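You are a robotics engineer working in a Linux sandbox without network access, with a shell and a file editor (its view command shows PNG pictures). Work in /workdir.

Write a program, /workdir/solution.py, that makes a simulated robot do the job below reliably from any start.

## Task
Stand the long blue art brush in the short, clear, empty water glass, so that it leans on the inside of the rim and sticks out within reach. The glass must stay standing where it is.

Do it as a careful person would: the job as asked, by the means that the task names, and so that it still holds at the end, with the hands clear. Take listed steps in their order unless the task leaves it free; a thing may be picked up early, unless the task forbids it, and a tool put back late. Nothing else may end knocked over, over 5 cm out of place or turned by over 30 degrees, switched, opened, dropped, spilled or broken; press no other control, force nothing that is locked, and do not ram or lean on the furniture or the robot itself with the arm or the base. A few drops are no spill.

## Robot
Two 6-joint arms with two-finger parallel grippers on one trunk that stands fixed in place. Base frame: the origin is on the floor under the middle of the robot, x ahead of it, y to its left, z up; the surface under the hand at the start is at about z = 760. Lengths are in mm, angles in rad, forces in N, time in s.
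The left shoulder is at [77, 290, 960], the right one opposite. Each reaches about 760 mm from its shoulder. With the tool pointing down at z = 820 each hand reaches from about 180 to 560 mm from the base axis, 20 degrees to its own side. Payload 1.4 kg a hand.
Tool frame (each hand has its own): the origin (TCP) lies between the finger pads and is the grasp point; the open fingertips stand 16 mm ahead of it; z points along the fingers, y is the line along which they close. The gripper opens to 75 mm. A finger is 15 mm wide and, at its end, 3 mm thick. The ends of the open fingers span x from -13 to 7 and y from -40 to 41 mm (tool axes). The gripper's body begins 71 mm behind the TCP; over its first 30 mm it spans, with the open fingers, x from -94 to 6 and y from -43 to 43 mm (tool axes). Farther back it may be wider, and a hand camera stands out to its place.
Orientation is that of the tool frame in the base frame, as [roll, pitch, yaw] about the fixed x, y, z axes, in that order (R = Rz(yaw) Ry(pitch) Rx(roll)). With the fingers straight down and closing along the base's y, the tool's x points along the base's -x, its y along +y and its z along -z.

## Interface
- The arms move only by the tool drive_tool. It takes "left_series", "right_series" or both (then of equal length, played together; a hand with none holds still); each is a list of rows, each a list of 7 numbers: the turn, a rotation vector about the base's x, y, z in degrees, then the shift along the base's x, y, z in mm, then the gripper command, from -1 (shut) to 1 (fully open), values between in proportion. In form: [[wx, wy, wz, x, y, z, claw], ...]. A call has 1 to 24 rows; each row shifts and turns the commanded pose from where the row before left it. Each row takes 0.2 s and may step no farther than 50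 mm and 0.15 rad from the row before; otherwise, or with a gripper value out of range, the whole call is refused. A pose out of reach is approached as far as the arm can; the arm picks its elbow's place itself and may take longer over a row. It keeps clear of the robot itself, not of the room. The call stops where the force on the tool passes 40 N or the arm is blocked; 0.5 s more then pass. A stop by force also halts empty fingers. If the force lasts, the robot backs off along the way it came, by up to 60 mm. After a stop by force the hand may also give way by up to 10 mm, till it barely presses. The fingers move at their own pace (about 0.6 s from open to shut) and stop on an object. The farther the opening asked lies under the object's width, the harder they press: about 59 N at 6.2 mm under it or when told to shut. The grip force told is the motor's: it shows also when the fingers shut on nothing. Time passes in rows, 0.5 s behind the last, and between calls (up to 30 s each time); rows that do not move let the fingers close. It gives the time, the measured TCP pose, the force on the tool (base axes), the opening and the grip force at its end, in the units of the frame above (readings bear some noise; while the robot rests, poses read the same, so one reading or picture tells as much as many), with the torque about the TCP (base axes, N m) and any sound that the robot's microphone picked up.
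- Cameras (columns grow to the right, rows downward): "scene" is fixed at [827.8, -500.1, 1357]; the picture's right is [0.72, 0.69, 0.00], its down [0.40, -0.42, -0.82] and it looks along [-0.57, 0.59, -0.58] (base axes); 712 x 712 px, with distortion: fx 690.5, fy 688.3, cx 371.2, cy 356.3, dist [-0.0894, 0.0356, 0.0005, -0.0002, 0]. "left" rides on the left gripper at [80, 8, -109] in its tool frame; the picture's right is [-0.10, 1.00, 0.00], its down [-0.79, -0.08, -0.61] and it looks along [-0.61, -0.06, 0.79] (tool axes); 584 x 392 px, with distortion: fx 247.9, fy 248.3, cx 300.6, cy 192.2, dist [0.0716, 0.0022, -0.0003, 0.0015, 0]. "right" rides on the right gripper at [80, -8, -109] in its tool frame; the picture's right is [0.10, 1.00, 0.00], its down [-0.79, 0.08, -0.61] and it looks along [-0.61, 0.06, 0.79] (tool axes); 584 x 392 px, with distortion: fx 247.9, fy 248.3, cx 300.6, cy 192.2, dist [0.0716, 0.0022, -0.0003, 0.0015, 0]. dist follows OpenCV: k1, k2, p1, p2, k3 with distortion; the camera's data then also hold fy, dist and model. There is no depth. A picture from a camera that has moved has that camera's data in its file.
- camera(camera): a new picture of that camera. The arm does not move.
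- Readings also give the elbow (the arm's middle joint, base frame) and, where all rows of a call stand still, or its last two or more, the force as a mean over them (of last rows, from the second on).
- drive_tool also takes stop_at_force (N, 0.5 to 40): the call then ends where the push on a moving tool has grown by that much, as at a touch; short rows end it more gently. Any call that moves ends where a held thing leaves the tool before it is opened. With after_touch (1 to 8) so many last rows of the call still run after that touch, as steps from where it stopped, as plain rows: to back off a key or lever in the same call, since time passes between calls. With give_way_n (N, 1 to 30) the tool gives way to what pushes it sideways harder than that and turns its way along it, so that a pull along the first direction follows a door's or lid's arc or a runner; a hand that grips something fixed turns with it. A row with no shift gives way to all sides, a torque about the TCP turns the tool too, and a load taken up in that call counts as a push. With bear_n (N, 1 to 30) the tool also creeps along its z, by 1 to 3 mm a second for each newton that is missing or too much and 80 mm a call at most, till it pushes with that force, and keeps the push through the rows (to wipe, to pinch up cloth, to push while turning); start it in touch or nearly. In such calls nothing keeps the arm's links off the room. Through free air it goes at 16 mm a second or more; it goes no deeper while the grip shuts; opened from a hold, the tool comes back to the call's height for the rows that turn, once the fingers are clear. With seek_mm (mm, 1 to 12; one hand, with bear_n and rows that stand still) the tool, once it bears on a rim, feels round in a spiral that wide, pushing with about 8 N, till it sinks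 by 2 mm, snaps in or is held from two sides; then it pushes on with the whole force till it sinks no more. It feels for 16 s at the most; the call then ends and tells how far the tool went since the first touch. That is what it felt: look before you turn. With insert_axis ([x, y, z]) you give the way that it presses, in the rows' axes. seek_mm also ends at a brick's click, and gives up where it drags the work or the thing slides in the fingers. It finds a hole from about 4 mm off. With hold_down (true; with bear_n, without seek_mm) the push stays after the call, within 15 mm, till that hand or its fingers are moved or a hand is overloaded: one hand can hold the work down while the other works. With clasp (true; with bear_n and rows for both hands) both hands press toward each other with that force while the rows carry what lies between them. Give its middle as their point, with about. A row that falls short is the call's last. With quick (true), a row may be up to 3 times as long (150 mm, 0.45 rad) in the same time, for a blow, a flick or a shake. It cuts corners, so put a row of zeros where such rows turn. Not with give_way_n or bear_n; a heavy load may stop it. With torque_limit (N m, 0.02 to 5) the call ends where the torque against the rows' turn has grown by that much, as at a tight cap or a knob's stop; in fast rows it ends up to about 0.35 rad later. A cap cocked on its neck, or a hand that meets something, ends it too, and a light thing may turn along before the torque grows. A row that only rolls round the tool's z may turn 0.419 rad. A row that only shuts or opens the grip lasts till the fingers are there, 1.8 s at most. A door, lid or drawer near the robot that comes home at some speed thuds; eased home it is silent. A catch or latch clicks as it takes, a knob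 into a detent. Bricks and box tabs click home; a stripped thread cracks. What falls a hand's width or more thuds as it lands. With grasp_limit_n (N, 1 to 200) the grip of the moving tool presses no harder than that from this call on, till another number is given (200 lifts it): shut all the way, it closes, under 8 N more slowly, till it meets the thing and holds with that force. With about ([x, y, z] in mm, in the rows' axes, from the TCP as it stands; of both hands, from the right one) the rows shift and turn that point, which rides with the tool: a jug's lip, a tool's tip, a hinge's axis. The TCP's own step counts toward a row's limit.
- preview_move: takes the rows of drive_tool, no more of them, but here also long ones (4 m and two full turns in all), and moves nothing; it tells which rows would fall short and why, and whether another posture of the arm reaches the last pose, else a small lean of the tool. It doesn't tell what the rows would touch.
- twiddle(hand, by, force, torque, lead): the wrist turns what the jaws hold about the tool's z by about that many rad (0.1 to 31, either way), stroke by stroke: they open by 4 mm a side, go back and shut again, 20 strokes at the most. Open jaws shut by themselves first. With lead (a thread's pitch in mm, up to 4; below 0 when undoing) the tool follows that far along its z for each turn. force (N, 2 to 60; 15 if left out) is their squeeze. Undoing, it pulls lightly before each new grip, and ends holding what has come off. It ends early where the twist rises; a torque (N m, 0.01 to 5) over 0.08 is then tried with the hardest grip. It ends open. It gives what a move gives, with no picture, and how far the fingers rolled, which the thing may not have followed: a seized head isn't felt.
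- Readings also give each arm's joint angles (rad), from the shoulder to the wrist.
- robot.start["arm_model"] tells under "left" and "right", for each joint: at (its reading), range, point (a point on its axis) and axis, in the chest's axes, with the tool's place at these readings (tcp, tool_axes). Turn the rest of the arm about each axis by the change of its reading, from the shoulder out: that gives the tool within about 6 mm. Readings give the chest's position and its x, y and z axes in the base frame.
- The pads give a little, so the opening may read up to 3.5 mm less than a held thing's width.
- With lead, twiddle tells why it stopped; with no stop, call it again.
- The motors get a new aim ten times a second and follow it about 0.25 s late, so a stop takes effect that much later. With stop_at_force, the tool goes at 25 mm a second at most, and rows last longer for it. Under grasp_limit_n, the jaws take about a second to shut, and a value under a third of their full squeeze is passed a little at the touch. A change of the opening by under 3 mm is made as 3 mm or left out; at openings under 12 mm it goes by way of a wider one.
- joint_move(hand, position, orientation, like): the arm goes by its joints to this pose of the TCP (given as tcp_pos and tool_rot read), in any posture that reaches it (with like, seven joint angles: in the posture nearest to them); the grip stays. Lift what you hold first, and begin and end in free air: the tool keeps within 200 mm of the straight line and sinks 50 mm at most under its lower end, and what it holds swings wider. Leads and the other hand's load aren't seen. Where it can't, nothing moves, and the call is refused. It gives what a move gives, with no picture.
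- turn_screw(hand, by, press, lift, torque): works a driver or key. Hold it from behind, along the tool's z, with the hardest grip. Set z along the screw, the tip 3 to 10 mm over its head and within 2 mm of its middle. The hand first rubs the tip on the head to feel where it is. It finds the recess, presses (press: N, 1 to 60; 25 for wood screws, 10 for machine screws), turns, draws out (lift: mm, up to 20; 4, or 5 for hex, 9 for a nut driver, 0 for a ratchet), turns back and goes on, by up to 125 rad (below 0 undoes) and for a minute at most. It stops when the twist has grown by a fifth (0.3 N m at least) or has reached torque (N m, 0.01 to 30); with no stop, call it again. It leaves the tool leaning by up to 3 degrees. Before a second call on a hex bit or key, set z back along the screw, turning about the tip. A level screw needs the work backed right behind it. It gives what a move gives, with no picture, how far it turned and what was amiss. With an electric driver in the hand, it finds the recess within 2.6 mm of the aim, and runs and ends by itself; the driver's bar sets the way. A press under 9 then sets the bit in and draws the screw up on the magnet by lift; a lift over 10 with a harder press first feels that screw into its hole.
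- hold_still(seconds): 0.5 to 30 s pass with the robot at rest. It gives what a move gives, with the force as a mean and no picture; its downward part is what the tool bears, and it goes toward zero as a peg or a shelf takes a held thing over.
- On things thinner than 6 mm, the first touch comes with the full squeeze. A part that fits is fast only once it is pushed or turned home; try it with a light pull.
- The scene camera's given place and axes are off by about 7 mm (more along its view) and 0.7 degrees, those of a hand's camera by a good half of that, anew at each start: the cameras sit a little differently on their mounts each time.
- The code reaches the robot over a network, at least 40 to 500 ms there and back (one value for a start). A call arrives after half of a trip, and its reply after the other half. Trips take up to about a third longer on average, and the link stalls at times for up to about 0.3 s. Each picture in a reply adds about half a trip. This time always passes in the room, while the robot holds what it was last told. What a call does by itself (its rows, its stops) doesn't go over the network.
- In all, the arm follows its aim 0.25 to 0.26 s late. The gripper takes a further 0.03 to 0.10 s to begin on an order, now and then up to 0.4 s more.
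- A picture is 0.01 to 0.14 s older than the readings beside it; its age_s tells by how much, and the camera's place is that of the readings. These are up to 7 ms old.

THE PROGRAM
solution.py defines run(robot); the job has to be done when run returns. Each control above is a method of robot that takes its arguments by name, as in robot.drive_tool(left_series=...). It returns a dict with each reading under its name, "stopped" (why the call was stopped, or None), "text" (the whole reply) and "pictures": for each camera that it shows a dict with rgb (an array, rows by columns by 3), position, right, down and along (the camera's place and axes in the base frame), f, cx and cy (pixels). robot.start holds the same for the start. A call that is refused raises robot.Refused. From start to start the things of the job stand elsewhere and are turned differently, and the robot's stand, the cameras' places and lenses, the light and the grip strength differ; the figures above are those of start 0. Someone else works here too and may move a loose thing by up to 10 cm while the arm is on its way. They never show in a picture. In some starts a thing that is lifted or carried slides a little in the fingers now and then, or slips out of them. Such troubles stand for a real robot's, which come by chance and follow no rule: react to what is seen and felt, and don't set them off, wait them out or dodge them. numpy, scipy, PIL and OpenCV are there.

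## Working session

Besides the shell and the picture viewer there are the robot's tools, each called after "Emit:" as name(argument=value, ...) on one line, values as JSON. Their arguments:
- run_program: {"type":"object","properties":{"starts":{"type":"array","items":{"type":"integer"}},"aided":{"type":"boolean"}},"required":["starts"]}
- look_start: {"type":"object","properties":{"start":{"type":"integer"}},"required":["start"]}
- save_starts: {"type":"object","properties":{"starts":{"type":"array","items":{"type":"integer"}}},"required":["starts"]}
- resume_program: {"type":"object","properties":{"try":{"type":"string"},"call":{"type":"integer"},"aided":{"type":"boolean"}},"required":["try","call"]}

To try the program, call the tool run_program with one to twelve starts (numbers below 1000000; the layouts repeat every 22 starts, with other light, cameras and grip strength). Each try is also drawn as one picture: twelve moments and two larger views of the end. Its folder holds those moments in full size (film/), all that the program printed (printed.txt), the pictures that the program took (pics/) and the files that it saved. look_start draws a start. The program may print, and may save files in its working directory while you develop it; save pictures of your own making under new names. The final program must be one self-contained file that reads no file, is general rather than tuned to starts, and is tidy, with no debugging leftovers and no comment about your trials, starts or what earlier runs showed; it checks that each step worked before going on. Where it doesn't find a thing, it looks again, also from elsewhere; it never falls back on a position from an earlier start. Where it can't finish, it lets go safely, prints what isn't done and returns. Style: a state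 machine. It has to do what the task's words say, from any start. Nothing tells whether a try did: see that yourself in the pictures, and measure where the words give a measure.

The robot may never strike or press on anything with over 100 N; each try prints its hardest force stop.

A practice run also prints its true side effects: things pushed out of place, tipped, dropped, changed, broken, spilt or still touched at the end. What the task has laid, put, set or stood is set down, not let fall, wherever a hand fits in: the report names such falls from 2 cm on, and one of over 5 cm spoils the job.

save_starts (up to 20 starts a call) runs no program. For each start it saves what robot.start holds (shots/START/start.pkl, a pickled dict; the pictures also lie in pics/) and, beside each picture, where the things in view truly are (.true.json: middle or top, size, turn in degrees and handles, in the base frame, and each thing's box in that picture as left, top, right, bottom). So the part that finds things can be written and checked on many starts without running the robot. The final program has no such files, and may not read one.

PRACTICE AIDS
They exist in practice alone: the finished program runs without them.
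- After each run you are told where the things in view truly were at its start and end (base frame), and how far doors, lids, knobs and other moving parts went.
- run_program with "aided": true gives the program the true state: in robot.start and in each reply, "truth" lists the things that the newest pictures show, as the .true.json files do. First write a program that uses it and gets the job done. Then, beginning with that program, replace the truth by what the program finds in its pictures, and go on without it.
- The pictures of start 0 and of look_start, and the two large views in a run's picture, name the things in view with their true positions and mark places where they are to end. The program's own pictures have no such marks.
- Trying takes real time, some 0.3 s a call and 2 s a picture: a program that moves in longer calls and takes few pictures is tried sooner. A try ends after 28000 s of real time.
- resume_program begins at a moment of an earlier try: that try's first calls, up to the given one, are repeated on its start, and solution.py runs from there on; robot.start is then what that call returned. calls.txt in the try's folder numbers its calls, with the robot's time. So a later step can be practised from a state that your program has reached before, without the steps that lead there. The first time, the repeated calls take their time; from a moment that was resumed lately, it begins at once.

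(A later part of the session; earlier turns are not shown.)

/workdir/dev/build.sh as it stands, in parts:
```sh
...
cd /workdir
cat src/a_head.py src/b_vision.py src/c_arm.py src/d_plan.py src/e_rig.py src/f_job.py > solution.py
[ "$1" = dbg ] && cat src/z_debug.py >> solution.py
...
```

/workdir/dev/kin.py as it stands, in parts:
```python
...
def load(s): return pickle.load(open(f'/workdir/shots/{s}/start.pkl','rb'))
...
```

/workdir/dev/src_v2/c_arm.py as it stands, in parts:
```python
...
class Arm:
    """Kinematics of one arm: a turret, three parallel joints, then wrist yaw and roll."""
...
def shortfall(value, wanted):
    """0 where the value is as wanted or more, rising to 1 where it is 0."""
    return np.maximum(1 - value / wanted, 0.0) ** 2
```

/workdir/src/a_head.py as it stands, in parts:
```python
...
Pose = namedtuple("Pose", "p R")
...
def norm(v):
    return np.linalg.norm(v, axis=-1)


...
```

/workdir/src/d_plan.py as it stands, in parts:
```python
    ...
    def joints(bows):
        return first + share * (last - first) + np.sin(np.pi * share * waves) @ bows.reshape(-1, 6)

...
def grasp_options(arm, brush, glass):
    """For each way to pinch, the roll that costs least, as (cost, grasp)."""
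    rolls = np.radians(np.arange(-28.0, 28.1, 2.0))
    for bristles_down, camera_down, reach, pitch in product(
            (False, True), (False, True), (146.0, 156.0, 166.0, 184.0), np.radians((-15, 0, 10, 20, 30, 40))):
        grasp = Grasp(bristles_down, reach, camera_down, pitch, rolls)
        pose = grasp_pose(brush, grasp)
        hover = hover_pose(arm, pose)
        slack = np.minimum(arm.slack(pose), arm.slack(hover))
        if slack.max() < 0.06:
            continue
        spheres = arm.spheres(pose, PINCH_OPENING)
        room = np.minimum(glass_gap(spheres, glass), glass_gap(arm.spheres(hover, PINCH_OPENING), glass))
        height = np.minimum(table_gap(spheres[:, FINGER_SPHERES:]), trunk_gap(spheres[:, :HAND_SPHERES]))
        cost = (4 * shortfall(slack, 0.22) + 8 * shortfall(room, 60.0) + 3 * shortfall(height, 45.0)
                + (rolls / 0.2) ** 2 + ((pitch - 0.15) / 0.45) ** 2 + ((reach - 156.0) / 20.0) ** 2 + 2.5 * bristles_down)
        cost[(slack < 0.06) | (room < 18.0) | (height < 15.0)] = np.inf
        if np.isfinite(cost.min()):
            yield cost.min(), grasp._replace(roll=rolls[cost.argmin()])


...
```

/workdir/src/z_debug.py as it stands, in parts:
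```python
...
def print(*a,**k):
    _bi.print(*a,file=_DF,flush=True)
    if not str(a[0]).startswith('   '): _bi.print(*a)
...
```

```bash
cd /workdir && cut -c1-330 runs/009_start10/debug.txt | head -50; sed -n 1,30p runs/009_start10/calls.txt | cut -c1-250
```

```text
FAULT ('insert', 3)
survey
     seen [('#1', 'scene', ([0, 166], [0.0, 166.0], 113), 0.89)]
     FIT mis 0.7 mid [509.4 108.1 764.5] d [1.5 5.7 0. ] dang 0.3 glass [ 390.  -107.5] corr [(array([0.2, 0. , 0. ]), array([-0.1, -0.3, -1.4]))]
       TRUE [506.0, 103.0, 765.0] -79.0 0 [225.0, 9.0, 10.0] [760.0, 770.0] [386.0, -115.0] rel err [-0.6 -2.4 -0.5]
plan
     PLAN right Grasp(bristles_down=False, reach=156.0, camera_down=False, pitch=30, roll=8)
post_lookout
   #3 left rows 17 t 6.8 p [ 193.5   23.5 1023.3] lag [-1.   2.6 -0. ] F [2.7, -2.9, 3.2] w 0.0  
     rim #4 hand ('0.52', array([-16.7,   4.5,   6.2]))
approach
   #6 right rows 19 t 13.1 p [513.9  59.3 844.7] lag [ 3.4 -1.6  8.7] F [-3.1, -2.8, 1.2] w 34.4  
     seen [('#7', 'hand', ([0, 140], [0.0, 166.0], 84), None), ('#8', 'scene', ([4, 166], [0.0, 166.0], 114), None)]
     FIT mis 1.1 mid [510.3 122.1 764.8] d [ 1.  14.   0.3] dang 0.4 glass [ 390.  -107.5] corr [(array([-0. ,  0.7, -1.4]), array([ 0.2, -4.2, -1.3])), (array([ 0.5, -0.1, -0.1]), array([-0.3,  3.1, -2. ]))]
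       TRUE [506.0, 103.0, 765.0] -79.0 0 [225.0, 9.0, 10.0] [760.0, 770.0] [386.0, -115.0] rel err [ 0.4 11.5 -0.2]
descend
   #9 right rows 5 t 16.2 p [512.9  81.2 789.9] lag [-1.3 -4.2 -5.5] F [-2.8, -3.4, 1.4] w 34.4  
   #10 right rows 3 t 17.6 p [514.4  83.3 799. ] lag [ -4.4  -4.8 -10.6] F [-0.9, -0.5, -2.5] w 34.4  
   #11 right rows 2 t 18.8 p [521.   87.1 806.5] lag [-1.  -1.5 -8.2] F [-0.2, -0.5, -3.7] w 34.4  
     seen [('#12', 'hand', ([2, 154], [0.0, 166.0], 80), None)]
     FIT mis 0.7 mid [509.4 131.9 764.8] d [-0.7  5.2 -1.5] dang 0.3 glass [ 390.  -107.5] corr [(array([ 0.1,  0.4, -0.2]), array([ 0.4, -3.2, -1.8]))]
       TRUE [506.0, 103.0, 765.0] -79.0 0 [225.0, 9.0, 10.0] [760.0, 770.0] [386.0, -115.0] rel err [-0.6 21.3 -0.2]
   #13 right rows 3 t 20.5 p [518.4  87.  802.8] lag [-0.1 -6.2  0.5] F [-0.8, -0.6, -0.3] w 34.4  ["right hand out of reach, approached as far as the arm can: row 2 (row 2: the arm can't take that pose from this posture; short by 5.0 mm and 0.017 rad)"]
   #14 right rows 2 t 21.7 p [518.9  92.9 805.3] lag [ 1.3 -5.  11.6] F [0.7, -1.2, 0.6] w 34.4  
   #15 right rows 2 t 22.7 p [518.8  92.9 805.3] lag [ 2.5 -3.9 22.8] F [0.8, -0.6, 0.8] w 34.4  ["right hand out of reach, approached as far as the arm can: row 1 (row 1: the arm can't take that pose from this posture; short by 6.0 mm and 0.017 rad)"]
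   #16 right rows 6 t 24.7 p [527.5  99.1 809.3] lag [11.7  4.7 49.8] F [-5.2, -4.2, 6.2] w 34.4  
  a move was halted (the hand fell short of its aim)
recover
step_back
   #17 right rows 4 t 26.3 p [500.9  78.3 832.8] lag [-11.4  -7.8 -36.5] F [10.8, 6.0, 0.3] w 34.4  
survey
     rim #18 scene ('0.50', array([-0.1, -3.2,  3.9]))
     seen [('#18', 'scene', ([0, 166], [0.0, 166.0], 113), 0.89)]
     FIT mis 0.7 mid [509.3 108.3 764.5] d [1.6 4.8 0. ] dang 0.3 glass [ 389.9 -107.4] corr [(array([0.2, 0. , 0. ]), array([-0.1, -0.2, -1.4]))]
       TRUE [506.0, 103.0, 765.0] -79.0 0 [225.0, 9.0, 10.0] [760.0, 770.0] [386.0, -115.0] rel err [-0.6 -2.3 -0.5]
plan
     PLAN right Grasp(bristles_down=False, reach=166.0, camera_down=False, pitch=30, roll=10)
post_lookout
   #20 left rows 3 t 30.2 p [ 175.5   18.1 1022.3] lag [-0.2  0.8 -1. ] F [-1.9, 2.8, -2.3] w 0.0  
approach
   #23 right rows 6 t 34.0 p [508.   51.3 813.3] lag [ -9.   -4.1 -22.6] F [-3.6, -1.4, 2.2] w 34.4  
     seen [('#24', 'hand', ([0, 141], [0.0, 166.0], 70), None), ('#25', 'scene', ([4, 166], [0.0, 166.0], 114), None)]
     FIT mis 1.0 mid [509.8 120.6 765. ] d [ 0.5 12.2  0.4] dang 0.4 glass [ 389.9 -107.4] corr [(array([ 0.2,  0.7, -1.2]), array([ 0.3, -3.8, -2.4])), (array([ 0.5, -0. , -0.1]), array([-0.4,  2.8, -1.8]))]
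       TRUE [506.0, 103.0, 765.0] -79.0 0 [225.0, 9.0, 10.0] [760.0, 770.0] [386.0, -115.0] rel err [-0.1 10.  -0. ]
     rim #25 scene ('0.55', array([-1.3, -2.2,  3.4]))
descend
   #26 right rows 4 t 37.0 p [515.2  64.9 793.4] lag [ -9.2  -8.8 -26.4] F [-12.1, -7.1, 0.9] w 34.4  
   #27 right rows 2 t 38.2 p [513.7  64.9 785.8] lag [ -9.9 -11.  -33.8] F [8.2, 4.4, 0.4] w 34.4  
   #28 right rows 2 t 39.4 p [513.5  64.4 786.2] lag [ -9.4 -11.5 -33.6] F [6.0, 2.6, 1.3] w 34.4  
     seen [('#29', 'hand', ([0, 148], [0.0, 166.0], 54), None)]
1 0.2 s camera
2 1.8 s camera
3 6.8 s drive_tool
4 7.1 s camera
5 7.6 s camera
6 13.1 s drive_tool
7 13.4 s camera
8 13.9 s camera
9 16.2 s drive_tool
10 17.6 s drive_tool
11 18.8 s drive_tool
12 19.1 s camera
13 20.5 s drive_tool
14 21.7 s drive_tool
15 22.7 s drive_tool
16 24.7 s drive_tool
17 26.3 s drive_tool
18 26.6 s camera
19 28.2 s camera
20 30.2 s drive_tool
21 30.5 s camera
22 31.0 s camera
23 34.0 s drive_tool
24 34.2 s camera
25 34.7 s camera
26 37.0 s drive_tool
27 38.2 s drive_tool
28 39.4 s drive_tool
29 39.7 s camera
30 41.3 s drive_tool
```

View /workdir/runs/009_start10/film.png

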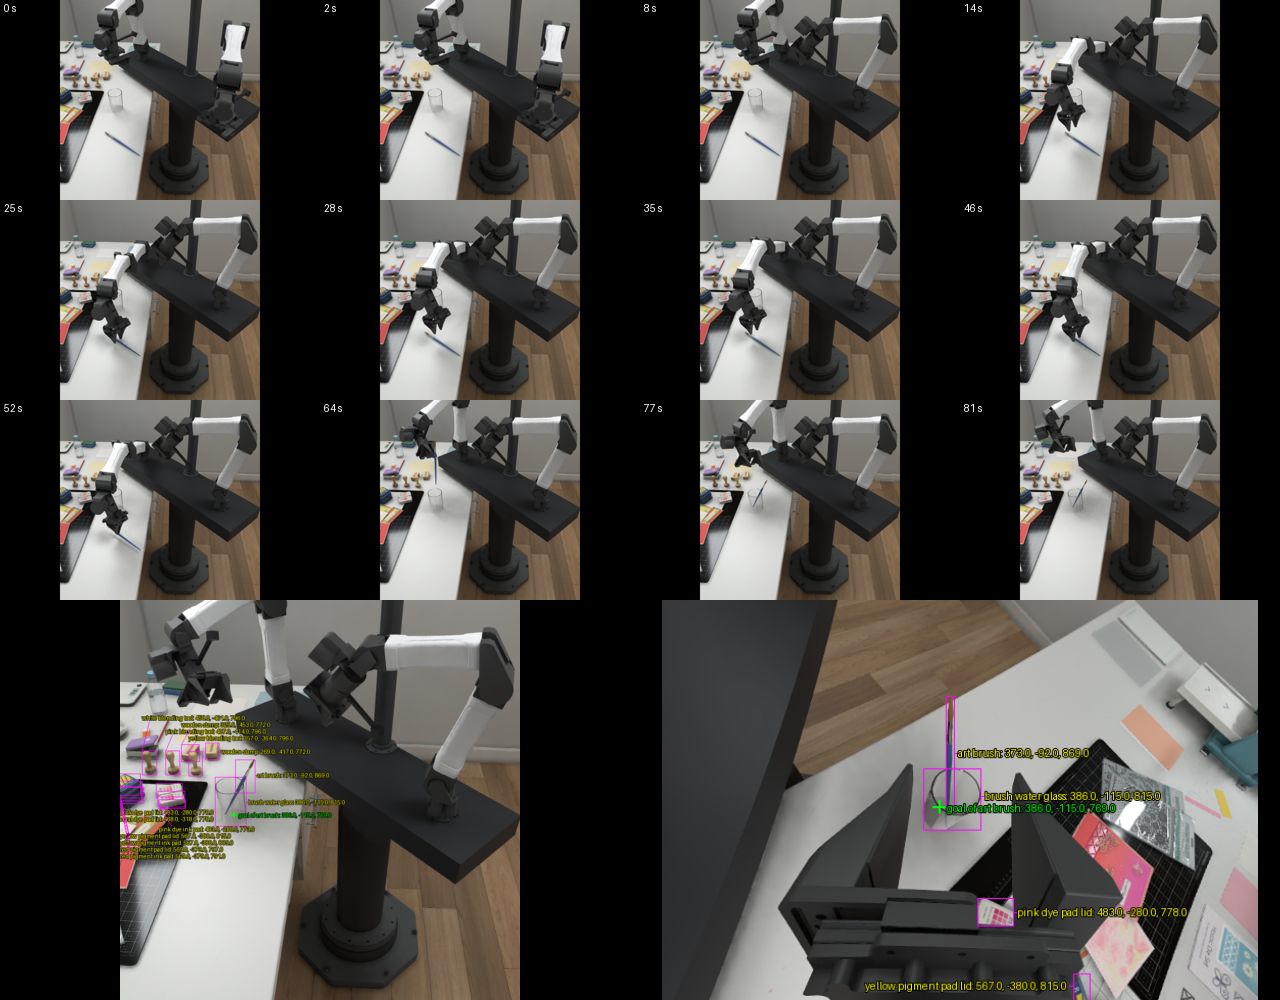

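```bash
cd /workdir && cut -c1-330 runs/009_start10/debug.txt | sed -n 50,110p; grep -l "out of reach" runs/00[5-9]_*/debug.txt; grep -h "out of reach" runs/00[78]_*/debug.txt | cut -c1-300
```

```text
     seen [('#29', 'hand', ([0, 148], [0.0, 166.0], 54), None)]
     FIT mis 0.9 mid [507.5 128.8 765.1] d [-2.2  4.9 -2.1] dang 0.6 glass [ 389.9 -107.4] corr [(array([ 0.3,  0. , -0.7]), array([ 1.4, -3. , -3.7]))]
       TRUE [506.0, 103.0, 765.0] -79.0 0 [225.0, 9.0, 10.0] [760.0, 770.0] [386.0, -115.0] rel err [-2.5 18.2  0.1]
   #30 right rows 3 t 41.3 p [512.8  65.5 785.7] lag [ -5.1 -17.7 -25.1] F [5.6, 0.0, 3.4] w 34.6  
   #31 right rows 2 t 42.7 p [510.1  75.9 787. ] lag [ -6.3 -11.4 -22. ] F [2.1, 1.2, 1.4] w 34.4  
   #32 right rows 2 t 43.9 p [511.   76.4 785.6] lag [ -6.7  -9.  -24.3] F [-5.8, -3.4, 0.8] w 34.4  
   #33 right rows 5 t 45.7 p [511.   76.8 784.4] lag [-6.8 -6.8 -7.3] F [-6.5, -5.8, 7.7] w 34.6  
   #34 right rows 3 t 47.1 p [510.7  77.3 784.3] lag [-7.1 -6.3 -2.4] F [-1.5, -2.0, 8.8] w 34.6  
     seen [('#35', 'hand', ([12, 164], [0.0, 166.0], 63), None)]
     FIT mis 0.5 mid [504.3 132.7 765. ] d [-0.5  1.7 -3.1] dang 0.5 glass [ 389.9 -107.4] corr [(array([ 0.3,  0.2, -0.2]), array([ 0.5, -1.7, -1.7]))]
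       TRUE [506.0, 103.0, 765.0] -79.0 0 [225.0, 9.0, 10.0] [760.0, 770.0] [386.0, -115.0] rel err [-5.7 22.1  0. ]
pinch
   #36 right rows 6 t 49.9 p [513.   81.1 783.3] lag [-4.8 -2.5 -3.4] F [-2.3, -2.1, 5.9] w 7.5  
   #37 right rows 6 t 51.9 p [495.1  65.7 805. ] lag [-11.7  -8.3 -39.3] F [6.7, 3.3, -1.3] w 7.5  
carry
     rim #38 scene ('0.52', array([-1. , -2.6,  3.7]))
   #39 right rows 24 t 58.9 p [ 406.1  -69.2 1049.1] lag [ 54.1  60.1 -47.2] F [-1.0, 1.0, -2.1] w 7.5  
   #40 right rows 18 t 63.3 p [ 342.4 -135.9 1063.2] lag [ -9.6  -6.6 -33.1] F [1.3, 0.6, 0.6] w 7.5  
aim
     seen [('#41', 'scene', ([22, 166], [], 109), 0.89), ('#42', 'hand', ([35, 166], [], 131), 0.59)]
     FIT mis 0.8 mid [ 357.8 -120.1 1022.8] d [ 1.2 -5.5 13.2] dang 4.1 glass [ 390.5 -110.3] corr [(array([ 0.1, -0. ,  0. ]), array([-0.1, -1. , -1.3])), (array([-0.1, -0.6,  1. ]), array([-0.5,  1.8, -0.2]))]
       depth/astray/tip/rim [-42.2  13.9  17.8  14.8] pinch in tool [14.9  8.4  5.9] axis [ 84.4   7.1 -53.2] lean 10.6 az -155
       TRUE [354.0, -125.0, 1024.0] -163.0 95 [225.0, 9.0, 10.0] [912.0, 1137.0] [386.0, -115.0] rel err [-0.7  0.2 -1.2]
     seen [('#41', 'scene', ([8, 164], [0.0], 107), 0.89), ('#42', 'hand', ([15, 166], [0.0], 125), 0.59)]
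     FIT mis 1.2 mid [ 356.6 -121.  1030.9] d [-0.1 -6.4 21.3] dang 4.3 glass [ 390.5 -110.6] corr [(array([ 0.1, -0. ,  0.1]), array([-0.1, -1.1, -1.1])), (array([-0.1, -0.6,  1. ]), array([-0.3,  1.8, -0.6]))]
       depth/astray/tip/rim [-50.2  15.8  15.9  12.9] pinch in tool [21.9  9.3  1.7] axis [ 84.7   7.5 -52.6] lean 10.2 az -157
       TRUE [354.0, -125.0, 1024.0] -163.0 95 [225.0, 9.0, 10.0] [912.0, 1137.0] [386.0, -115.0] rel err [-2.  -0.4  6.9]
   #43 right rows 5 t 66.9 p [ 343.7 -128.5 1030.5] lag [-10.3  -7.9 -28.6] F [0.0, -0.9, 1.4] w 7.5  
insert
   #44 right rows 3 t 68.3 p [ 344.9 -128.9 1019.9] lag [-10.3  -7.3 -28.6] F [-1.6, -0.1, 2.6] w 7.5  
   #45 right rows 2 t 69.5 p [ 345.1 -129.3 1019.4] lag [-10.4  -7.4 -29.2] F [0.9, 0.2, 2.0] w 7.5  
   #46 right rows 2 t 70.7 p [ 344.7 -128.9 1019.4] lag [-10.5  -7.  -29.2] F [0.5, -0.9, 0.7] w 7.5  
   #47 right rows 3 t 72.3 p [ 344.6 -128.8 1019.3] lag [-10.6  -6.9 -29.3] F [-0.6, 0.7, 1.0] w 18.6  
   #48 right rows 3 t 73.9 p [ 344.6 -128.8 1019.1] lag [-10.6  -6.9 -29.5] F [-1.9, 0.7, 0.3] w 0.0  
  a move was halted (INJECTED: the held thing left the tool)
recover
  the brush is not in the fingers
release
   #49 right rows 10 t 76.7 p [ 344.6 -128.9 1019.1] lag [ 0.  -0.1  0. ] F [-0.4, -0.3, 0.6] w 60.3  
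   #50 right rows 10 t 79.5 p [ 331.4 -197.2 1061.4] lag [-0.7  0.2 -5. ] F [-2.7, 2.7, -1.7] w 60.3  
verify
     seen [('#51', 'scene', ([38, 121], [], 64), 0.89), ('#52', 'hand', ([30, 121], [], 67), 0.66)]
     FIT mis 1.1 mid [379.  -91.1 865.9] d [-11.5  19.5 -15.6] dang 27.7 glass [ 391.1 -113.1] corr [(array([ 0.1, -0. ,  0.1]), array([-0. , -2. , -1.2])), (array([-0.5, -0.3,  1.3]), array([ 0.8,  0.7, -0.9]))]
       depth/astray/tip/rim [103.7   2.6  -0.7   1.5] pinch in tool [-85.3  -9.  192.8] axis [ 99.    5.5 -12.9] lean 27.7 az 116
       TRUE [373.0, -92.0, 869.0] 116.0 63 [225.0, 9.0, 10.0] [768.0, 970.0] [386.0, -115.0] rel err [ 0.9 -1.1 -3.1]
     seen [('#51', 'scene', ([26, 164], [166.0], 64), 0.89), ('#52', 'hand', ([17, 161], [166.0], 66), 0.66)]
     FIT mis 1.0 mid [379.6 -91.9 863.6] d [-10.9  18.6 -17.9] dang 27.8 glass [ 391.2 -112.8] corr [(array([ 0.1, -0. ,  0.1]), array([ 0. , -1.9, -1.3])), (array([-0.5, -0.3,  1.3]), array([ 0.8,  0.6, -0.7]))]
       depth/astray/tip/rim [105.9   3.7  -2.1   1.4] pinch in tool [-87.7  -9.3 193.3] axis [ 99.    5.1 -12.9] lean 27.8 az 117
       TRUE [373.0, -92.0, 869.0] 116.0 63 [225.0, 9.0, 10.0] [768.0, 970.0] [386.0, -115.0] rel err [ 1.4 -2.1 -5.4]
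finish
Done: the brush stands in the glass and leans on the rim.
runs/008_start12/debug.txt
runs/009_start10/debug.txt
   #10 left rows 3 t 18.4 p [622.9 206.4 792.8] lag [ 1.3 -0.8  6.1] F [-37.9, 3.9, -0.4] w 33.9  ["left hand out of reach, approached as far as the arm can: row 2 (row 2: the arm can't take that pose from this posture; short by 4.0 mm and 0.017 rad)"]
```

```bash
cd /workdir && cat > dev/t7.py <<'EOF'
import pickle,numpy as np,sys
src=''.join(open('src/'+f).read() for f in ('a_head.py','b_vision.py','c_arm.py','d_plan.py'))
exec(src)
np.set_printoptions(precision=3,suppress=True,linewidth=200)
st=pickle.load(open('shots/10/start.pkl','rb'))
arm=Arm('right',st)
print(arm.low,arm.high)
log=pickle.load(open('runs/009_start10/log.pkl','rb'))
pic=st['pictures']['right'];R0=Rotation.from_euler('xyz',st['right_tool_rot']).as_matrix()
ax=np.stack([pic['right'],pic['down'],pic['along']],1);M=Pose((np.array(pic['position'])-st['right_tcp_pos'])@R0,R0.T@ax)
for e in log:
    if e[0]=='view' and e[4] is not None and e[1] in (7,12,24,29,35):
        p=e[2];A=np.stack([p['right'],p['down'],p['along']],1);R=A@M.R.T;P=np.array(p['position'])-R@M.p
        print(e[1],P,*arm.joints(Pose(P,R)))
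        if e[1]==12:
            for aim in ((518.5,93.2,802.3),(517.6,97.9,793.7),(516.3,96.8,782.5),(515.8,94.4,759.5),(518.8,92.9,805.3),(527.5,99.1,809.3)):
                print('   ',aim,*arm.joints(Pose(np.array(aim),R)))
EOF
python3 dev/t7.py; grep -h PLAN runs/00[5-8]_start10/debug.txt runs/00[5-8]_start32/debug.txt
```

```text
[-2.583 -1.536  0.035 -1.536  0.035 -2.059] [3.019 2.059 3.054 1.536 3.107 2.059]
7 [513.456  60.333 844.871] [ 0.62   1.127  0.664  0.982  1.166 -1.08 ] 11.541508505767581
12 [519.527  87.643 805.295] [ 0.648  1.42   0.24   1.108  1.153 -1.1  ] -0.42002511498515105
    (518.5, 93.2, 802.3) [ 0.657  1.426  0.24   1.098  1.157 -1.091] -2.242661544852467
    (517.6, 97.9, 793.7) [ 0.665  1.443  0.24   1.078  1.16  -1.083] -3.008452190493358
    (516.3, 96.8, 782.5) [ 0.665  1.464  0.24   1.057  1.16  -1.084] -0.01390731323158434
    (515.8, 94.4, 759.5) [ 0.662  1.391  0.48   0.891  1.158 -1.086] 3.7087477042739465
    (518.8, 92.9, 805.3) [ 0.656  1.42   0.24   1.104  1.156 -1.092] -2.7595607958402297
    (527.5, 99.1, 809.3) [ 0.656  1.416  0.24   1.109  1.156 -1.093] -13.940013433922786
24 [507.577  52.034 813.769] [ 0.616  1.125  0.781  0.906  1.172 -1.103] 18.76577475465723
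29 [512.816  65.635 786.753] [ 0.63   1.151  0.855  0.752  1.17  -1.113] 24.18018714508753
35 [510.181  78.002 784.748] [ 0.645  1.19   0.788  0.775  1.156 -1.098] 19.235935313951927grep: runs/00[5-8]_start10/debug.txt: No such file or directory
grep: runs/00[5-8]_start32/debug.txt: No such file or directory
```

```bash
cd /workdir && ls runs | tr '\n' ' '; cat dev/t_plan.py; cat > dev/t8.py <<'EOF'
import pickle,numpy as np,sys,glob,re
src=''.join(open('src/'+f).read() for f in ('a_head.py','b_vision.py','c_arm.py','d_plan.py'))
exec(src)
np.set_printoptions(precision=2,suppress=True,linewidth=200)
for d in sorted(glob.glob('runs/00[5-9]_*')):
    s=int(d.split('start')[1])
    st=pickle.load(open(f'shots/{s}/start.pkl','rb'))
    log=pickle.load(open(d+'/log.pkl','rb'))
    txt=open(d+'/debug.txt').read()
    side=re.findall(r'PLAN (\w+)',txt)[-1]
    arm=Arm(side,st)
    pic=st['pictures'][side];R0=Rotation.from_euler('xyz',st[side+'_tool_rot']).as_matrix()
    ax=np.stack([pic['right'],pic['down'],pic['along']],1);M=Pose((np.array(pic['position'])-st[side+'_tcp_pos'])@R0,R0.T@ax)
    out=[]
    for e in log:
        if e[0]=='view' and e[4] is not None:
            p=e[2];A=np.stack([p['right'],p['down'],p['along']],1);R=A@M.R.T;P=np.array(p['position'])-R@M.p
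            if P[2]<812:
                q,stre=arm.joints(Pose(P,R));out.append('%.0f/%.2f'%(stre,q[1]))
    print(d,side,out)
EOF
python3 dev/t8.py
```

```text
003_start15 004_start14 005_start14 005_start15 006_start0 006_start1 006_start10 006_start11 006_start2 006_start3 006_start6 006_start7 007_start17 007_start19 007_start23 007_start25 007_start4 007_start5 007_start8 007_start9 008_start12 008_start13 008_start16 008_start18 008_start20 008_start21 008_start24 008_start28 009_start0 009_start10 009_start19 009_start2 009_start38 009_start4 009_start7 009_start8 import sys,time;sys.path.insert(0,'dev')
from kin import truth,load
exec(''.join(open(f'src/{n}.py').read() for n in('a_head','b_vision','c_arm','d_plan')))
np.set_printoptions(precision=1,suppress=True,linewidth=170)
rng=np.random.default_rng(int(sys.argv[1]) if len(sys.argv)>1 else 0)
def mv():
    if len(sys.argv)<2: return np.zeros(3)
    return heading(rng.uniform(0,7))*rng.uniform(40,100)
for s in range(22):
    st=load(s);T=truth(s);t0=time.time()
    arms=[Arm(h,st) for h in('left','right')]
    P0={a:Pose(np.array(st[a.side+'_tcp_pos']),Rotation.from_euler('xyz',st[a.side+'_tool_rot']).as_matrix()) for a in arms}
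    G=np.array(T['brush water glass']['centre']);G[2]=870
    b=T['art brush'];u=heading(np.radians(b['yaw']));B=Brush(np.array(b['centre'])-u*112.5,u)
    if s%2: G=G+mv()
    else: B=Brush(B.butt+mv(),u)
    eye=st['pictures']['scene']['position']
    r=plan_job(arms,B,G,eye,Counter());t1=time.time()
    if r is None: print(s,'NONE',G,along(B,112.),b['yaw'],glass_gap(brush_spheres(B),G));continue
    arm,g,R=r
    pose=grasp_pose(B,g);held=to_tool(pose,B)
    ic=plan_insertion(arm,held,g,G,[eye])[1]
    fin=insertion_pose(R,held,g,G,GLASS_DEPTH);ent=insertion_pose(R,held,g,G,APPROACH_DEPTH)
    up=R@lower_end(held,g)[1]
    other=arms[1] if arm is arms[0] else arms[0]
    c=st['pictures'][other.side];P=P0[other]
    mount=Pose((c['position']-P.p)@P.R,P.R.T@np.stack([c['right'],c['down'],c['along']],1))
    sights=[(arm.spheres(p,9.),pts) for p,pts in sight_points(R,held,g,G)]
    L=plan_lookouts(other,mount,G,np.concatenate([x for x,_ in sights]+[standing_zone(G),arm.spheres(pose,34.),arm.spheres(ent,9.),arm.spheres(P0[arm],75.)]),sights,View(st['pictures']['scene'],np.concatenate([a.spheres(P0[a],75.) for a in arms])))
    if not L: print(s,'NO LOOKOUT',arm.side,g,fin.p,R[:,2],G,pose.p);continue
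    e=L[0].p+L[0].R@mount.p-G
    t2=time.time()
    r1=route(other,P,L[0],G,arm.spheres(P0[arm],75.));W=other.spheres(L[0],0.)
    r2=route(arm,P0[arm],hover_pose(arm,pose),G,W)
    r3=route(arm,hover_pose(arm,pose),ent,G,W,swing_spheres(held,g))
    ln=lambda r: r and int(norm(np.diff(r.p,axis=0)).sum())
    print(s,arm.side[0],'bristle' if g.bristles_down else 'handle ','A' if g.camera_down else 'B',g.reach,'p %3.0f r %3.0f'%(np.degrees(g.pitch),np.degrees(g.roll)),'sl %.2f'%arm.slack(pose),'room %3.0f'%glass_gap(arm.spheres(pose,34),G),
      '| ic %.2f lean %2.0f y %3.0f sl %.2f room %.0f h %3.0f tilt %.0f'%(ic,np.degrees(np.arccos(up[2])),np.degrees(np.arcsin(R[2,1])),min(arm.slack(ent),arm.slack(fin)),glass_gap(arm.spheres(fin,60),G),table_gap(arm.spheres(fin,60)),np.degrees(np.arccos(-R[2,2]))),
      '| look',len(L),'az %.0f el %.0f d %.0f'%(np.degrees(np.arctan2(e[1],e[0])),np.degrees(np.arcsin(e[2]/norm(e))),norm(e)),'routes',ln(r1),ln(r2),ln(r3),r3 and int(glass_gap(carried(r3,swing_spheres(held,g)),G).min()),'t %.1f %.1f'%(t1-t0,time.time()-t2))Traceback (most recent call last):
  File "/workdir/dev/t8.py", line 9, in <module>
    txt=open(d+'/debug.txt').read()
        ~~~~^^^^^^^^^^^^^^^^
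FileNotFoundError: [Errno 2] No such file or directory: 'runs/005_start14/debug.txt'
```

```bash
cd /workdir && sed -i "s#    txt=open(d+'/debug.txt').read()#    import os\n    txt=open(d+('/debug.txt' if os.path.exists(d+'/debug.txt') else '/printed.txt')).read()#" dev/t8.py && python3 dev/t8.py; python3 dev/t_plan.py | cut -c1-200
```

```text
runs/005_start14 left ['59/0.91', '69/0.91', '70/0.90', '75/0.94']
runs/005_start15 left ['117/0.69', '121/0.74']
runs/006_start0 left ['141/0.66', '134/0.76']
runs/006_start1 left ['110/0.75', '113/0.79']
runs/006_start10 left ['15/1.17', '64/0.91', '66/0.96']
runs/006_start11 left ['9/1.22', '12/1.24']
runs/006_start2 right ['77/0.89', '92/0.78', '100/0.80']
runs/006_start3 left ['10/1.23', '26/1.10', '30/1.12']
runs/006_start6 right ['65/0.93']
runs/006_start7 left ['68/0.92', '27/1.08', '33/1.10']
runs/007_start17 left ['23/1.10', '30/1.11']
runs/007_start19 left ['50/0.96', '56/0.98']
runs/007_start23 left ['125/0.70', '125/0.75']
runs/007_start25 left ['31/1.08', '34/1.11']
runs/007_start4 left ['35/1.05', '37/1.08']
runs/007_start5 left ['21/1.11', '26/1.13']
runs/007_start8 left ['90/0.80', '90/0.86']
runs/007_start9 left ['16/1.17', '19/1.20']
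runs/008_start12 left ['1/1.39', '21/1.13', '21/1.17']
runs/008_start13 left ['21/1.11', '27/1.12']
runs/008_start16 left ['36/1.09', '16/1.21', '18/1.22']
runs/008_start18 left ['88/0.79', '96/0.83']
runs/008_start20 left ['34/1.04', '44/1.04']
runs/008_start21 left ['105/0.74', '112/0.77']
runs/008_start24 right ['22/1.13', '15/1.20', '9/1.30']
runs/008_start28 right ['65/0.87', '80/0.87']
runs/009_start0 left ['109/0.73', '161/0.59', '162/0.68']
runs/009_start10 right ['-0/1.42', '24/1.15', '19/1.19']
runs/009_start19 left ['50/0.95', '56/0.98', '7/1.24', '16/1.20']
runs/009_start2 left ['26/1.09', '31/1.10', '13/1.22', '19/1.22']
runs/009_start38 left ['15/1.16', '21/1.16']
runs/009_start4 right ['-57/1.42', '-66/1.42', '-59/1.46', '7/1.30', '9/1.32']
runs/009_start7 left ['86/0.80', '29/1.07', '35/1.08', '8/1.27', '16/1.23']
runs/009_start8 left ['88/0.80', '88/0.87']
0 l bristle B 166.0 p  20 r   0 sl 0.99 room 290 | ic 0.25 lean 19 y -19 sl 0.32 room 32 h  82 tilt 71 | look 143 az -120 el 38 d 330 routes 245 292 541 53 t 0.4 1.1
1 l handle  B 166.0 p  30 r  12 sl 1.10 room  41 | ic 0.00 lean 13 y -13 sl 0.37 room 40 h 102 tilt 61 | look 191 az -120 el 38 d 330 routes 136 312 606 24 t 0.5 1.1
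2 l handle  A 156.0 p   0 r  -4 sl 0.36 room  61 | ic 0.78 lean 14 y  13 sl 0.63 room 42 h  66 tilt 84 | look 96 az -132 el 28 d 330 routes 171 303 544 54 t 0.5 0.9
3 l handle  B 146.0 p  10 r  22 sl 0.38 room  19 | ic 4.56 lean  9 y  -7 sl 0.24 room 12 h  71 tilt 74 | look 29 az -84 el 28 d 390 routes 348 399 510 54 t 0.4 0.9
4 l handle  B 156.0 p  30 r   0 sl 0.48 room  88 | ic 2.74 lean 19 y -19 sl 0.06 room 31 h  85 tilt 62 | look 165 az -120 el 38 d 330 routes 269 325 568 54 t 0.4 1.0
5 l handle  A 156.0 p   0 r  -2 sl 0.35 room  55 | ic 0.65 lean 14 y  13 sl 0.53 room 42 h  66 tilt 84 | look 156 az -120 el 38 d 330 routes 133 548 582 54 t 0.5 1.9
6 r bristle B 166.0 p  20 r   0 sl 0.83 room 126 | ic 0.18 lean 13 y  13 sl 0.32 room 33 h  89 tilt 71 | look 20 az 120 el 28 d 460 routes 366 389 463 53 t 0.6 0.7
7 l handle  A 156.0 p   0 r   0 sl 0.71 room  62 | ic 0.64 lean 14 y  13 sl 0.49 room 42 h  66 tilt 84 | look 169 az -96 el 38 d 330 routes 175 223 736 20 t 0.7 1.4
8 l bristle B 156.0 p  20 r   4 sl 0.77 room  51 | ic 0.61 lean 13 y -13 sl 0.33 room 26 h  79 tilt 71 | look 201 az -96 el 38 d 330 routes 259 296 478 54 t 0.4 0.9
9 l handle  B 166.0 p  20 r -14 sl 0.20 room 156 | ic 0.17 lean 13 y -13 sl 0.32 room 33 h  89 tilt 71 | look 202 az -96 el 38 d 330 routes 267 395 491 53 t 0.5 0.8
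10 r handle  B 156.0 p  30 r  10 sl 0.29 room  90 | ic 0.00 lean 13 y  13 sl 0.44 room 31 h  93 tilt 61 | look 75 az 132 el 28 d 330 routes 421 377 558 54 t 0.5 0.7
11 l handle  A 156.0 p  10 r  10 sl 0.15 room 132 | ic 1.91 lean 14 y  13 sl 0.30 room 43 h  46 tilt 94 | look 49 az -72 el 28 d 330 routes 289 538 580 54 t 0.5 1.0
12 l handle  B 156.0 p  20 r -12 sl 0.13 room 259 | ic 0.45 lean 13 y -13 sl 0.31 room 26 h  79 tilt 71 | look 220 az -108 el 38 d 330 routes 225 325 531 53 t 0.6 0.9
13 l handle  B 166.0 p  20 r   0 sl 0.43 room 136 | ic 0.17 lean 13 y -13 sl 0.33 room 33 h  89 tilt 71 | look 168 az -132 el 38 d 330 routes 111 330 566 53 t 0.6 0.8
14 l handle  B 166.0 p  20 r   0 sl 0.45 room 148 | ic 0.17 lean 13 y -13 sl 0.32 room 33 h  89 tilt 71 | look 199 az -144 el 38 d 330 routes 141 231 514 53 t 0.7 0.8
15 l bristle B 166.0 p  20 r   0 sl 1.15 room 109 | ic 0.00 lean 13 y -13 sl 0.32 room 33 h  89 tilt 71 | look 205 az -108 el 38 d 330 routes 175 222 527 54 t 0.5 1.7
16 l handle  A 156.0 p -15 r   0 sl 0.29 room 228 | ic 0.00 lean 13 y  13 sl 0.43 room 39 h  86 tilt 75 | look 187 az -120 el 38 d 330 routes 142 342 603 54 t 0.5 1.1
17 l handle  A 156.0 p  10 r   2 sl 0.37 room  55 | ic 2.26 lean 18 y  13 sl 0.33 room 42 h  57 tilt 88 | look 154 az -72 el 38 d 330 routes 215 283 600 52 t 0.4 0.9
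18 l bristle B 166.0 p  20 r   0 sl 0.92 room  68 | ic 0.17 lean 13 y -13 sl 0.31 room 33 h  89 tilt 71 | look 199 az -108 el 38 d 330 routes 136 234 514 53 t 0.4 1.1
19 l bristle A 156.0 p   0 r   0 sl 0.58 room  83 | ic 0.64 lean 14 y  13 sl 0.51 room 42 h  66 tilt 84 | look 149 az -96 el 38 d 330 routes 254 248 700 34 t 0.6 1.0
20 l bristle A 166.0 p   0 r   0 sl 0.20 room 123 | ic 0.35 lean 13 y  13 sl 0.28 room 52 h  63 tilt 90 | look 177 az -120 el 38 d 330 routes 142 358 577 53 t 0.6 0.8
21 l handle  B 166.0 p  20 r   0 sl 1.09 room 172 | ic 0.17 lean 13 y -13 sl 0.31 room 33 h  89 tilt 71 | look 196 az -120 el 38 d 330 routes 186 218 572 53 t 0.3 1.2
```

```bash
cd /workdir && cp -r src dev/src_v3 && python3 - <<'EOF'
import re
p='src/d_plan.py';s=open(p).read()
old=s[s.index("        cost = (4 * shortfall(slack, 0.22)"):s.index("        cost[(slack < 0.06)")]
new='''        cost = (4 * shortfall(slack, 0.22) + 4 * shortfall(arm.joints(pose)[1], 55.0) + 8 * shortfall(room, 60.0)
                + 3 * shortfall(height, 45.0) + (rolls / 0.2) ** 2 + ((pitch - 0.15) / 0.45) ** 2
                + ((reach - 156.0) / 20.0) ** 2 + 2.5 * bristles_down)
'''
s=s.replace(old,new);open(p,'w').write(s)
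EOF
python3 dev/t_plan.py | cut -c1-200; cat > dev/t9.py <<'EOF'
import re,glob,numpy as np
L=[]
for d in sorted(glob.glob('runs/00[6-8]_*')):
    prev=None
    for l in open(d+'/debug.txt'):
        m=re.search(r'rows (\d+).*lag \[(.*?)\]',l)
        if m and 7<int(m[1])<24:
            v=np.array(m[2].split(),float);L.append(np.linalg.norm(v))
print(np.percentile(L,[50,90,99,100]))
EOF
python3 dev/t9.py
```

```text
0 l bristle B 166.0 p  20 r   0 sl 0.99 room 290 | ic 0.25 lean 19 y -19 sl 0.32 room 32 h  82 tilt 71 | look 143 az -120 el 38 d 330 routes 245 292 541 53 t 0.3 0.8
1 l handle  B 166.0 p  30 r  12 sl 1.10 room  41 | ic 0.00 lean 13 y -13 sl 0.37 room 40 h 102 tilt 61 | look 191 az -120 el 38 d 330 routes 136 312 606 24 t 0.4 0.8
2 l handle  A 156.0 p   0 r  -6 sl 0.36 room  62 | ic 0.78 lean 14 y  13 sl 0.63 room 42 h  66 tilt 84 | look 96 az -132 el 28 d 330 routes 171 302 543 53 t 0.4 0.7
3 l handle  B 146.0 p  10 r  22 sl 0.38 room  19 | ic 4.56 lean  9 y  -7 sl 0.24 room 12 h  71 tilt 74 | look 29 az -84 el 28 d 390 routes 348 399 510 54 t 0.3 0.7
4 l handle  B 156.0 p  30 r   0 sl 0.48 room  88 | ic 2.74 lean 19 y -19 sl 0.06 room 31 h  85 tilt 62 | look 165 az -120 el 38 d 330 routes 269 325 568 54 t 0.4 0.8
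5 l handle  A 156.0 p   0 r  -4 sl 0.42 room  54 | ic 0.65 lean 14 y  13 sl 0.53 room 42 h  66 tilt 84 | look 156 az -120 el 38 d 330 routes 133 547 582 54 t 0.5 1.5
6 r bristle B 166.0 p  20 r   0 sl 0.83 room 126 | ic 0.18 lean 13 y  13 sl 0.32 room 33 h  89 tilt 71 | look 20 az 120 el 28 d 460 routes 366 389 463 53 t 0.4 0.6
7 l handle  A 156.0 p   0 r   0 sl 0.71 room  62 | ic 0.64 lean 14 y  13 sl 0.49 room 42 h  66 tilt 84 | look 169 az -96 el 38 d 330 routes 175 223 736 20 t 0.6 1.2
8 l bristle B 156.0 p  20 r   4 sl 0.77 room  51 | ic 0.61 lean 13 y -13 sl 0.33 room 26 h  79 tilt 71 | look 201 az -96 el 38 d 330 routes 259 296 478 54 t 0.4 0.7
9 l handle  B 166.0 p  20 r -18 sl 0.37 room 152 | ic 0.17 lean 13 y -13 sl 0.32 room 33 h  89 tilt 71 | look 202 az -96 el 38 d 330 routes 267 399 488 54 t 0.4 0.6
10 r handle  B 156.0 p  30 r  12 sl 0.37 room  87 | ic 0.00 lean 13 y  13 sl 0.44 room 31 h  93 tilt 61 | look 74 az 132 el 28 d 330 routes 421 381 561 54 t 0.4 0.6
11 r bristle B 166.0 p  30 r  -6 sl 0.41 room  66 | ic 0.00 lean 13 y  13 sl 0.35 room 40 h 102 tilt 61 | look 55 az 144 el 28 d 390 routes 370 427 479 53 t 0.5 0.8
12 l handle  B 166.0 p  20 r -18 sl 0.33 room 267 | ic 0.00 lean 13 y -13 sl 0.30 room 33 h  89 tilt 71 | look 219 az -108 el 38 d 330 routes 225 340 549 53 t 0.6 1.0
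13 l handle  B 166.0 p  20 r  -2 sl 0.51 room 134 | ic 0.17 lean 13 y -13 sl 0.33 room 33 h  89 tilt 71 | look 168 az -132 el 38 d 330 routes 111 328 570 54 t 0.6 1.0
14 l handle  B 166.0 p  20 r   0 sl 0.45 room 148 | ic 0.17 lean 13 y -13 sl 0.32 room 33 h  89 tilt 71 | look 199 az -144 el 38 d 330 routes 141 231 514 53 t 0.7 1.0
15 l bristle B 166.0 p  20 r   0 sl 1.15 room 109 | ic 0.00 lean 13 y -13 sl 0.32 room 33 h  89 tilt 71 | look 205 az -108 el 38 d 330 routes 175 222 527 54 t 0.5 1.3
16 l handle  A 156.0 p -15 r   4 sl 0.29 room 219 | ic 0.00 lean 13 y  13 sl 0.43 room 39 h  86 tilt 75 | look 187 az -120 el 38 d 330 routes 142 342 601 54 t 0.5 0.9
17 l handle  A 156.0 p  10 r   2 sl 0.37 room  55 | ic 2.26 lean 18 y  13 sl 0.33 room 42 h  57 tilt 88 | look 154 az -72 el 38 d 330 routes 215 283 600 52 t 0.4 0.8
18 l bristle B 166.0 p  20 r   0 sl 0.92 room  68 | ic 0.17 lean 13 y -13 sl 0.31 room 33 h  89 tilt 71 | look 199 az -108 el 38 d 330 routes 136 234 514 53 t 0.4 1.0
19 l bristle A 156.0 p   0 r   0 sl 0.58 room  83 | ic 0.64 lean 14 y  13 sl 0.51 room 42 h  66 tilt 84 | look 149 az -96 el 38 d 330 routes 254 248 700 34 t 0.6 0.8
20 l bristle A 166.0 p   0 r   2 sl 0.20 room 120 | ic 0.35 lean 13 y  13 sl 0.28 room 52 h  63 tilt 90 | look 177 az -120 el 38 d 330 routes 142 357 599 54 t 0.6 0.7
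21 l handle  B 166.0 p  20 r   0 sl 1.09 room 172 | ic 0.17 lean 13 y -13 sl 0.31 room 33 h  89 tilt 71 | look 196 az -120 el 38 d 330 routes 186 218 572 53 t 0.4 1.2Traceback (most recent call last):
  File "/workdir/dev/t9.py", line 5, in <module>
    for l in open(d+'/debug.txt'):
             ~~~~^^^^^^^^^^^^^^^^
FileNotFoundError: [Errno 2] No such file or directory: 'runs/006_start0/debug.txt'
```

```bash
cd /workdir && python3 - <<'EOF'
import re,glob,numpy as np,os
L=[]
for d in sorted(glob.glob('runs/00[6-8]_*')):
    f=d+('/debug.txt' if os.path.exists(d+'/debug.txt') else '/printed.txt')
    state=None
    for l in open(f):
        if not l.startswith(' '): state=l.strip()
        m=re.search(r'rows (\d+).*lag \[(.*?)\]',l)
        if m and int(m[1])<24 and state in('carry','approach','post_lookout'):
            v=np.array(m[2].split(),float);L.append((np.linalg.norm(v),d,l.strip()[:110]))
print(np.percentile([x[0] for x in L],[50,90,99,100]))
for x in sorted(L)[-6:]: print(x)
EOF
```

```text
[ 4.14668503  7.79879027 20.30198011 21.17049834]
(np.float64(9.049861877399014), 'runs/008_start24', '#6 left rows 22 t 13.3 p [516.1  38.1 844. ] lag [3.  2.7 8.1] F [-7.8, 7.1, 0.4] w 34.2')
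(np.float64(10.070253224224304), 'runs/006_start10', '#15 left rows 8 t 27.8 p [565.9 149.8 845.4] lag [ 2.7 -2.4  9.4] F [-7.1, 0.8, 1.4] w 33.8')
(np.float64(11.177656283854859), 'runs/008_start16', '#20 left rows 9 t 29.2 p [684.2 238.  844.9] lag [ 3.4  2.7 10.3] F [5.9, -0.1, 2.4] w 34.0')
(np.float64(14.673445403176448), 'runs/008_start12', '#20 left rows 8 t 39.6 p [573.7 207.5 833. ] lag [-14.3  -1.1  -3.1] F [-8.2, 0.4, 1.6] w 34.2')
(np.float64(20.216082706597735), 'runs/008_start12', '#33 left rows 17 t 70.8 p [ 357.3 -107.3 1080.2] lag [-15.3  -0.6 -13.2] F [0.2, 0.3, 0.3] w 6.1')
(np.float64(21.170498340851594), 'runs/008_start12', '#41 left rows 15 t 87.8 p [ 347.3 -109.8 1104.3] lag [-15.3  -3.1 -14.3] F [-1.5, 0.0, -1.1] w 6.1')
```

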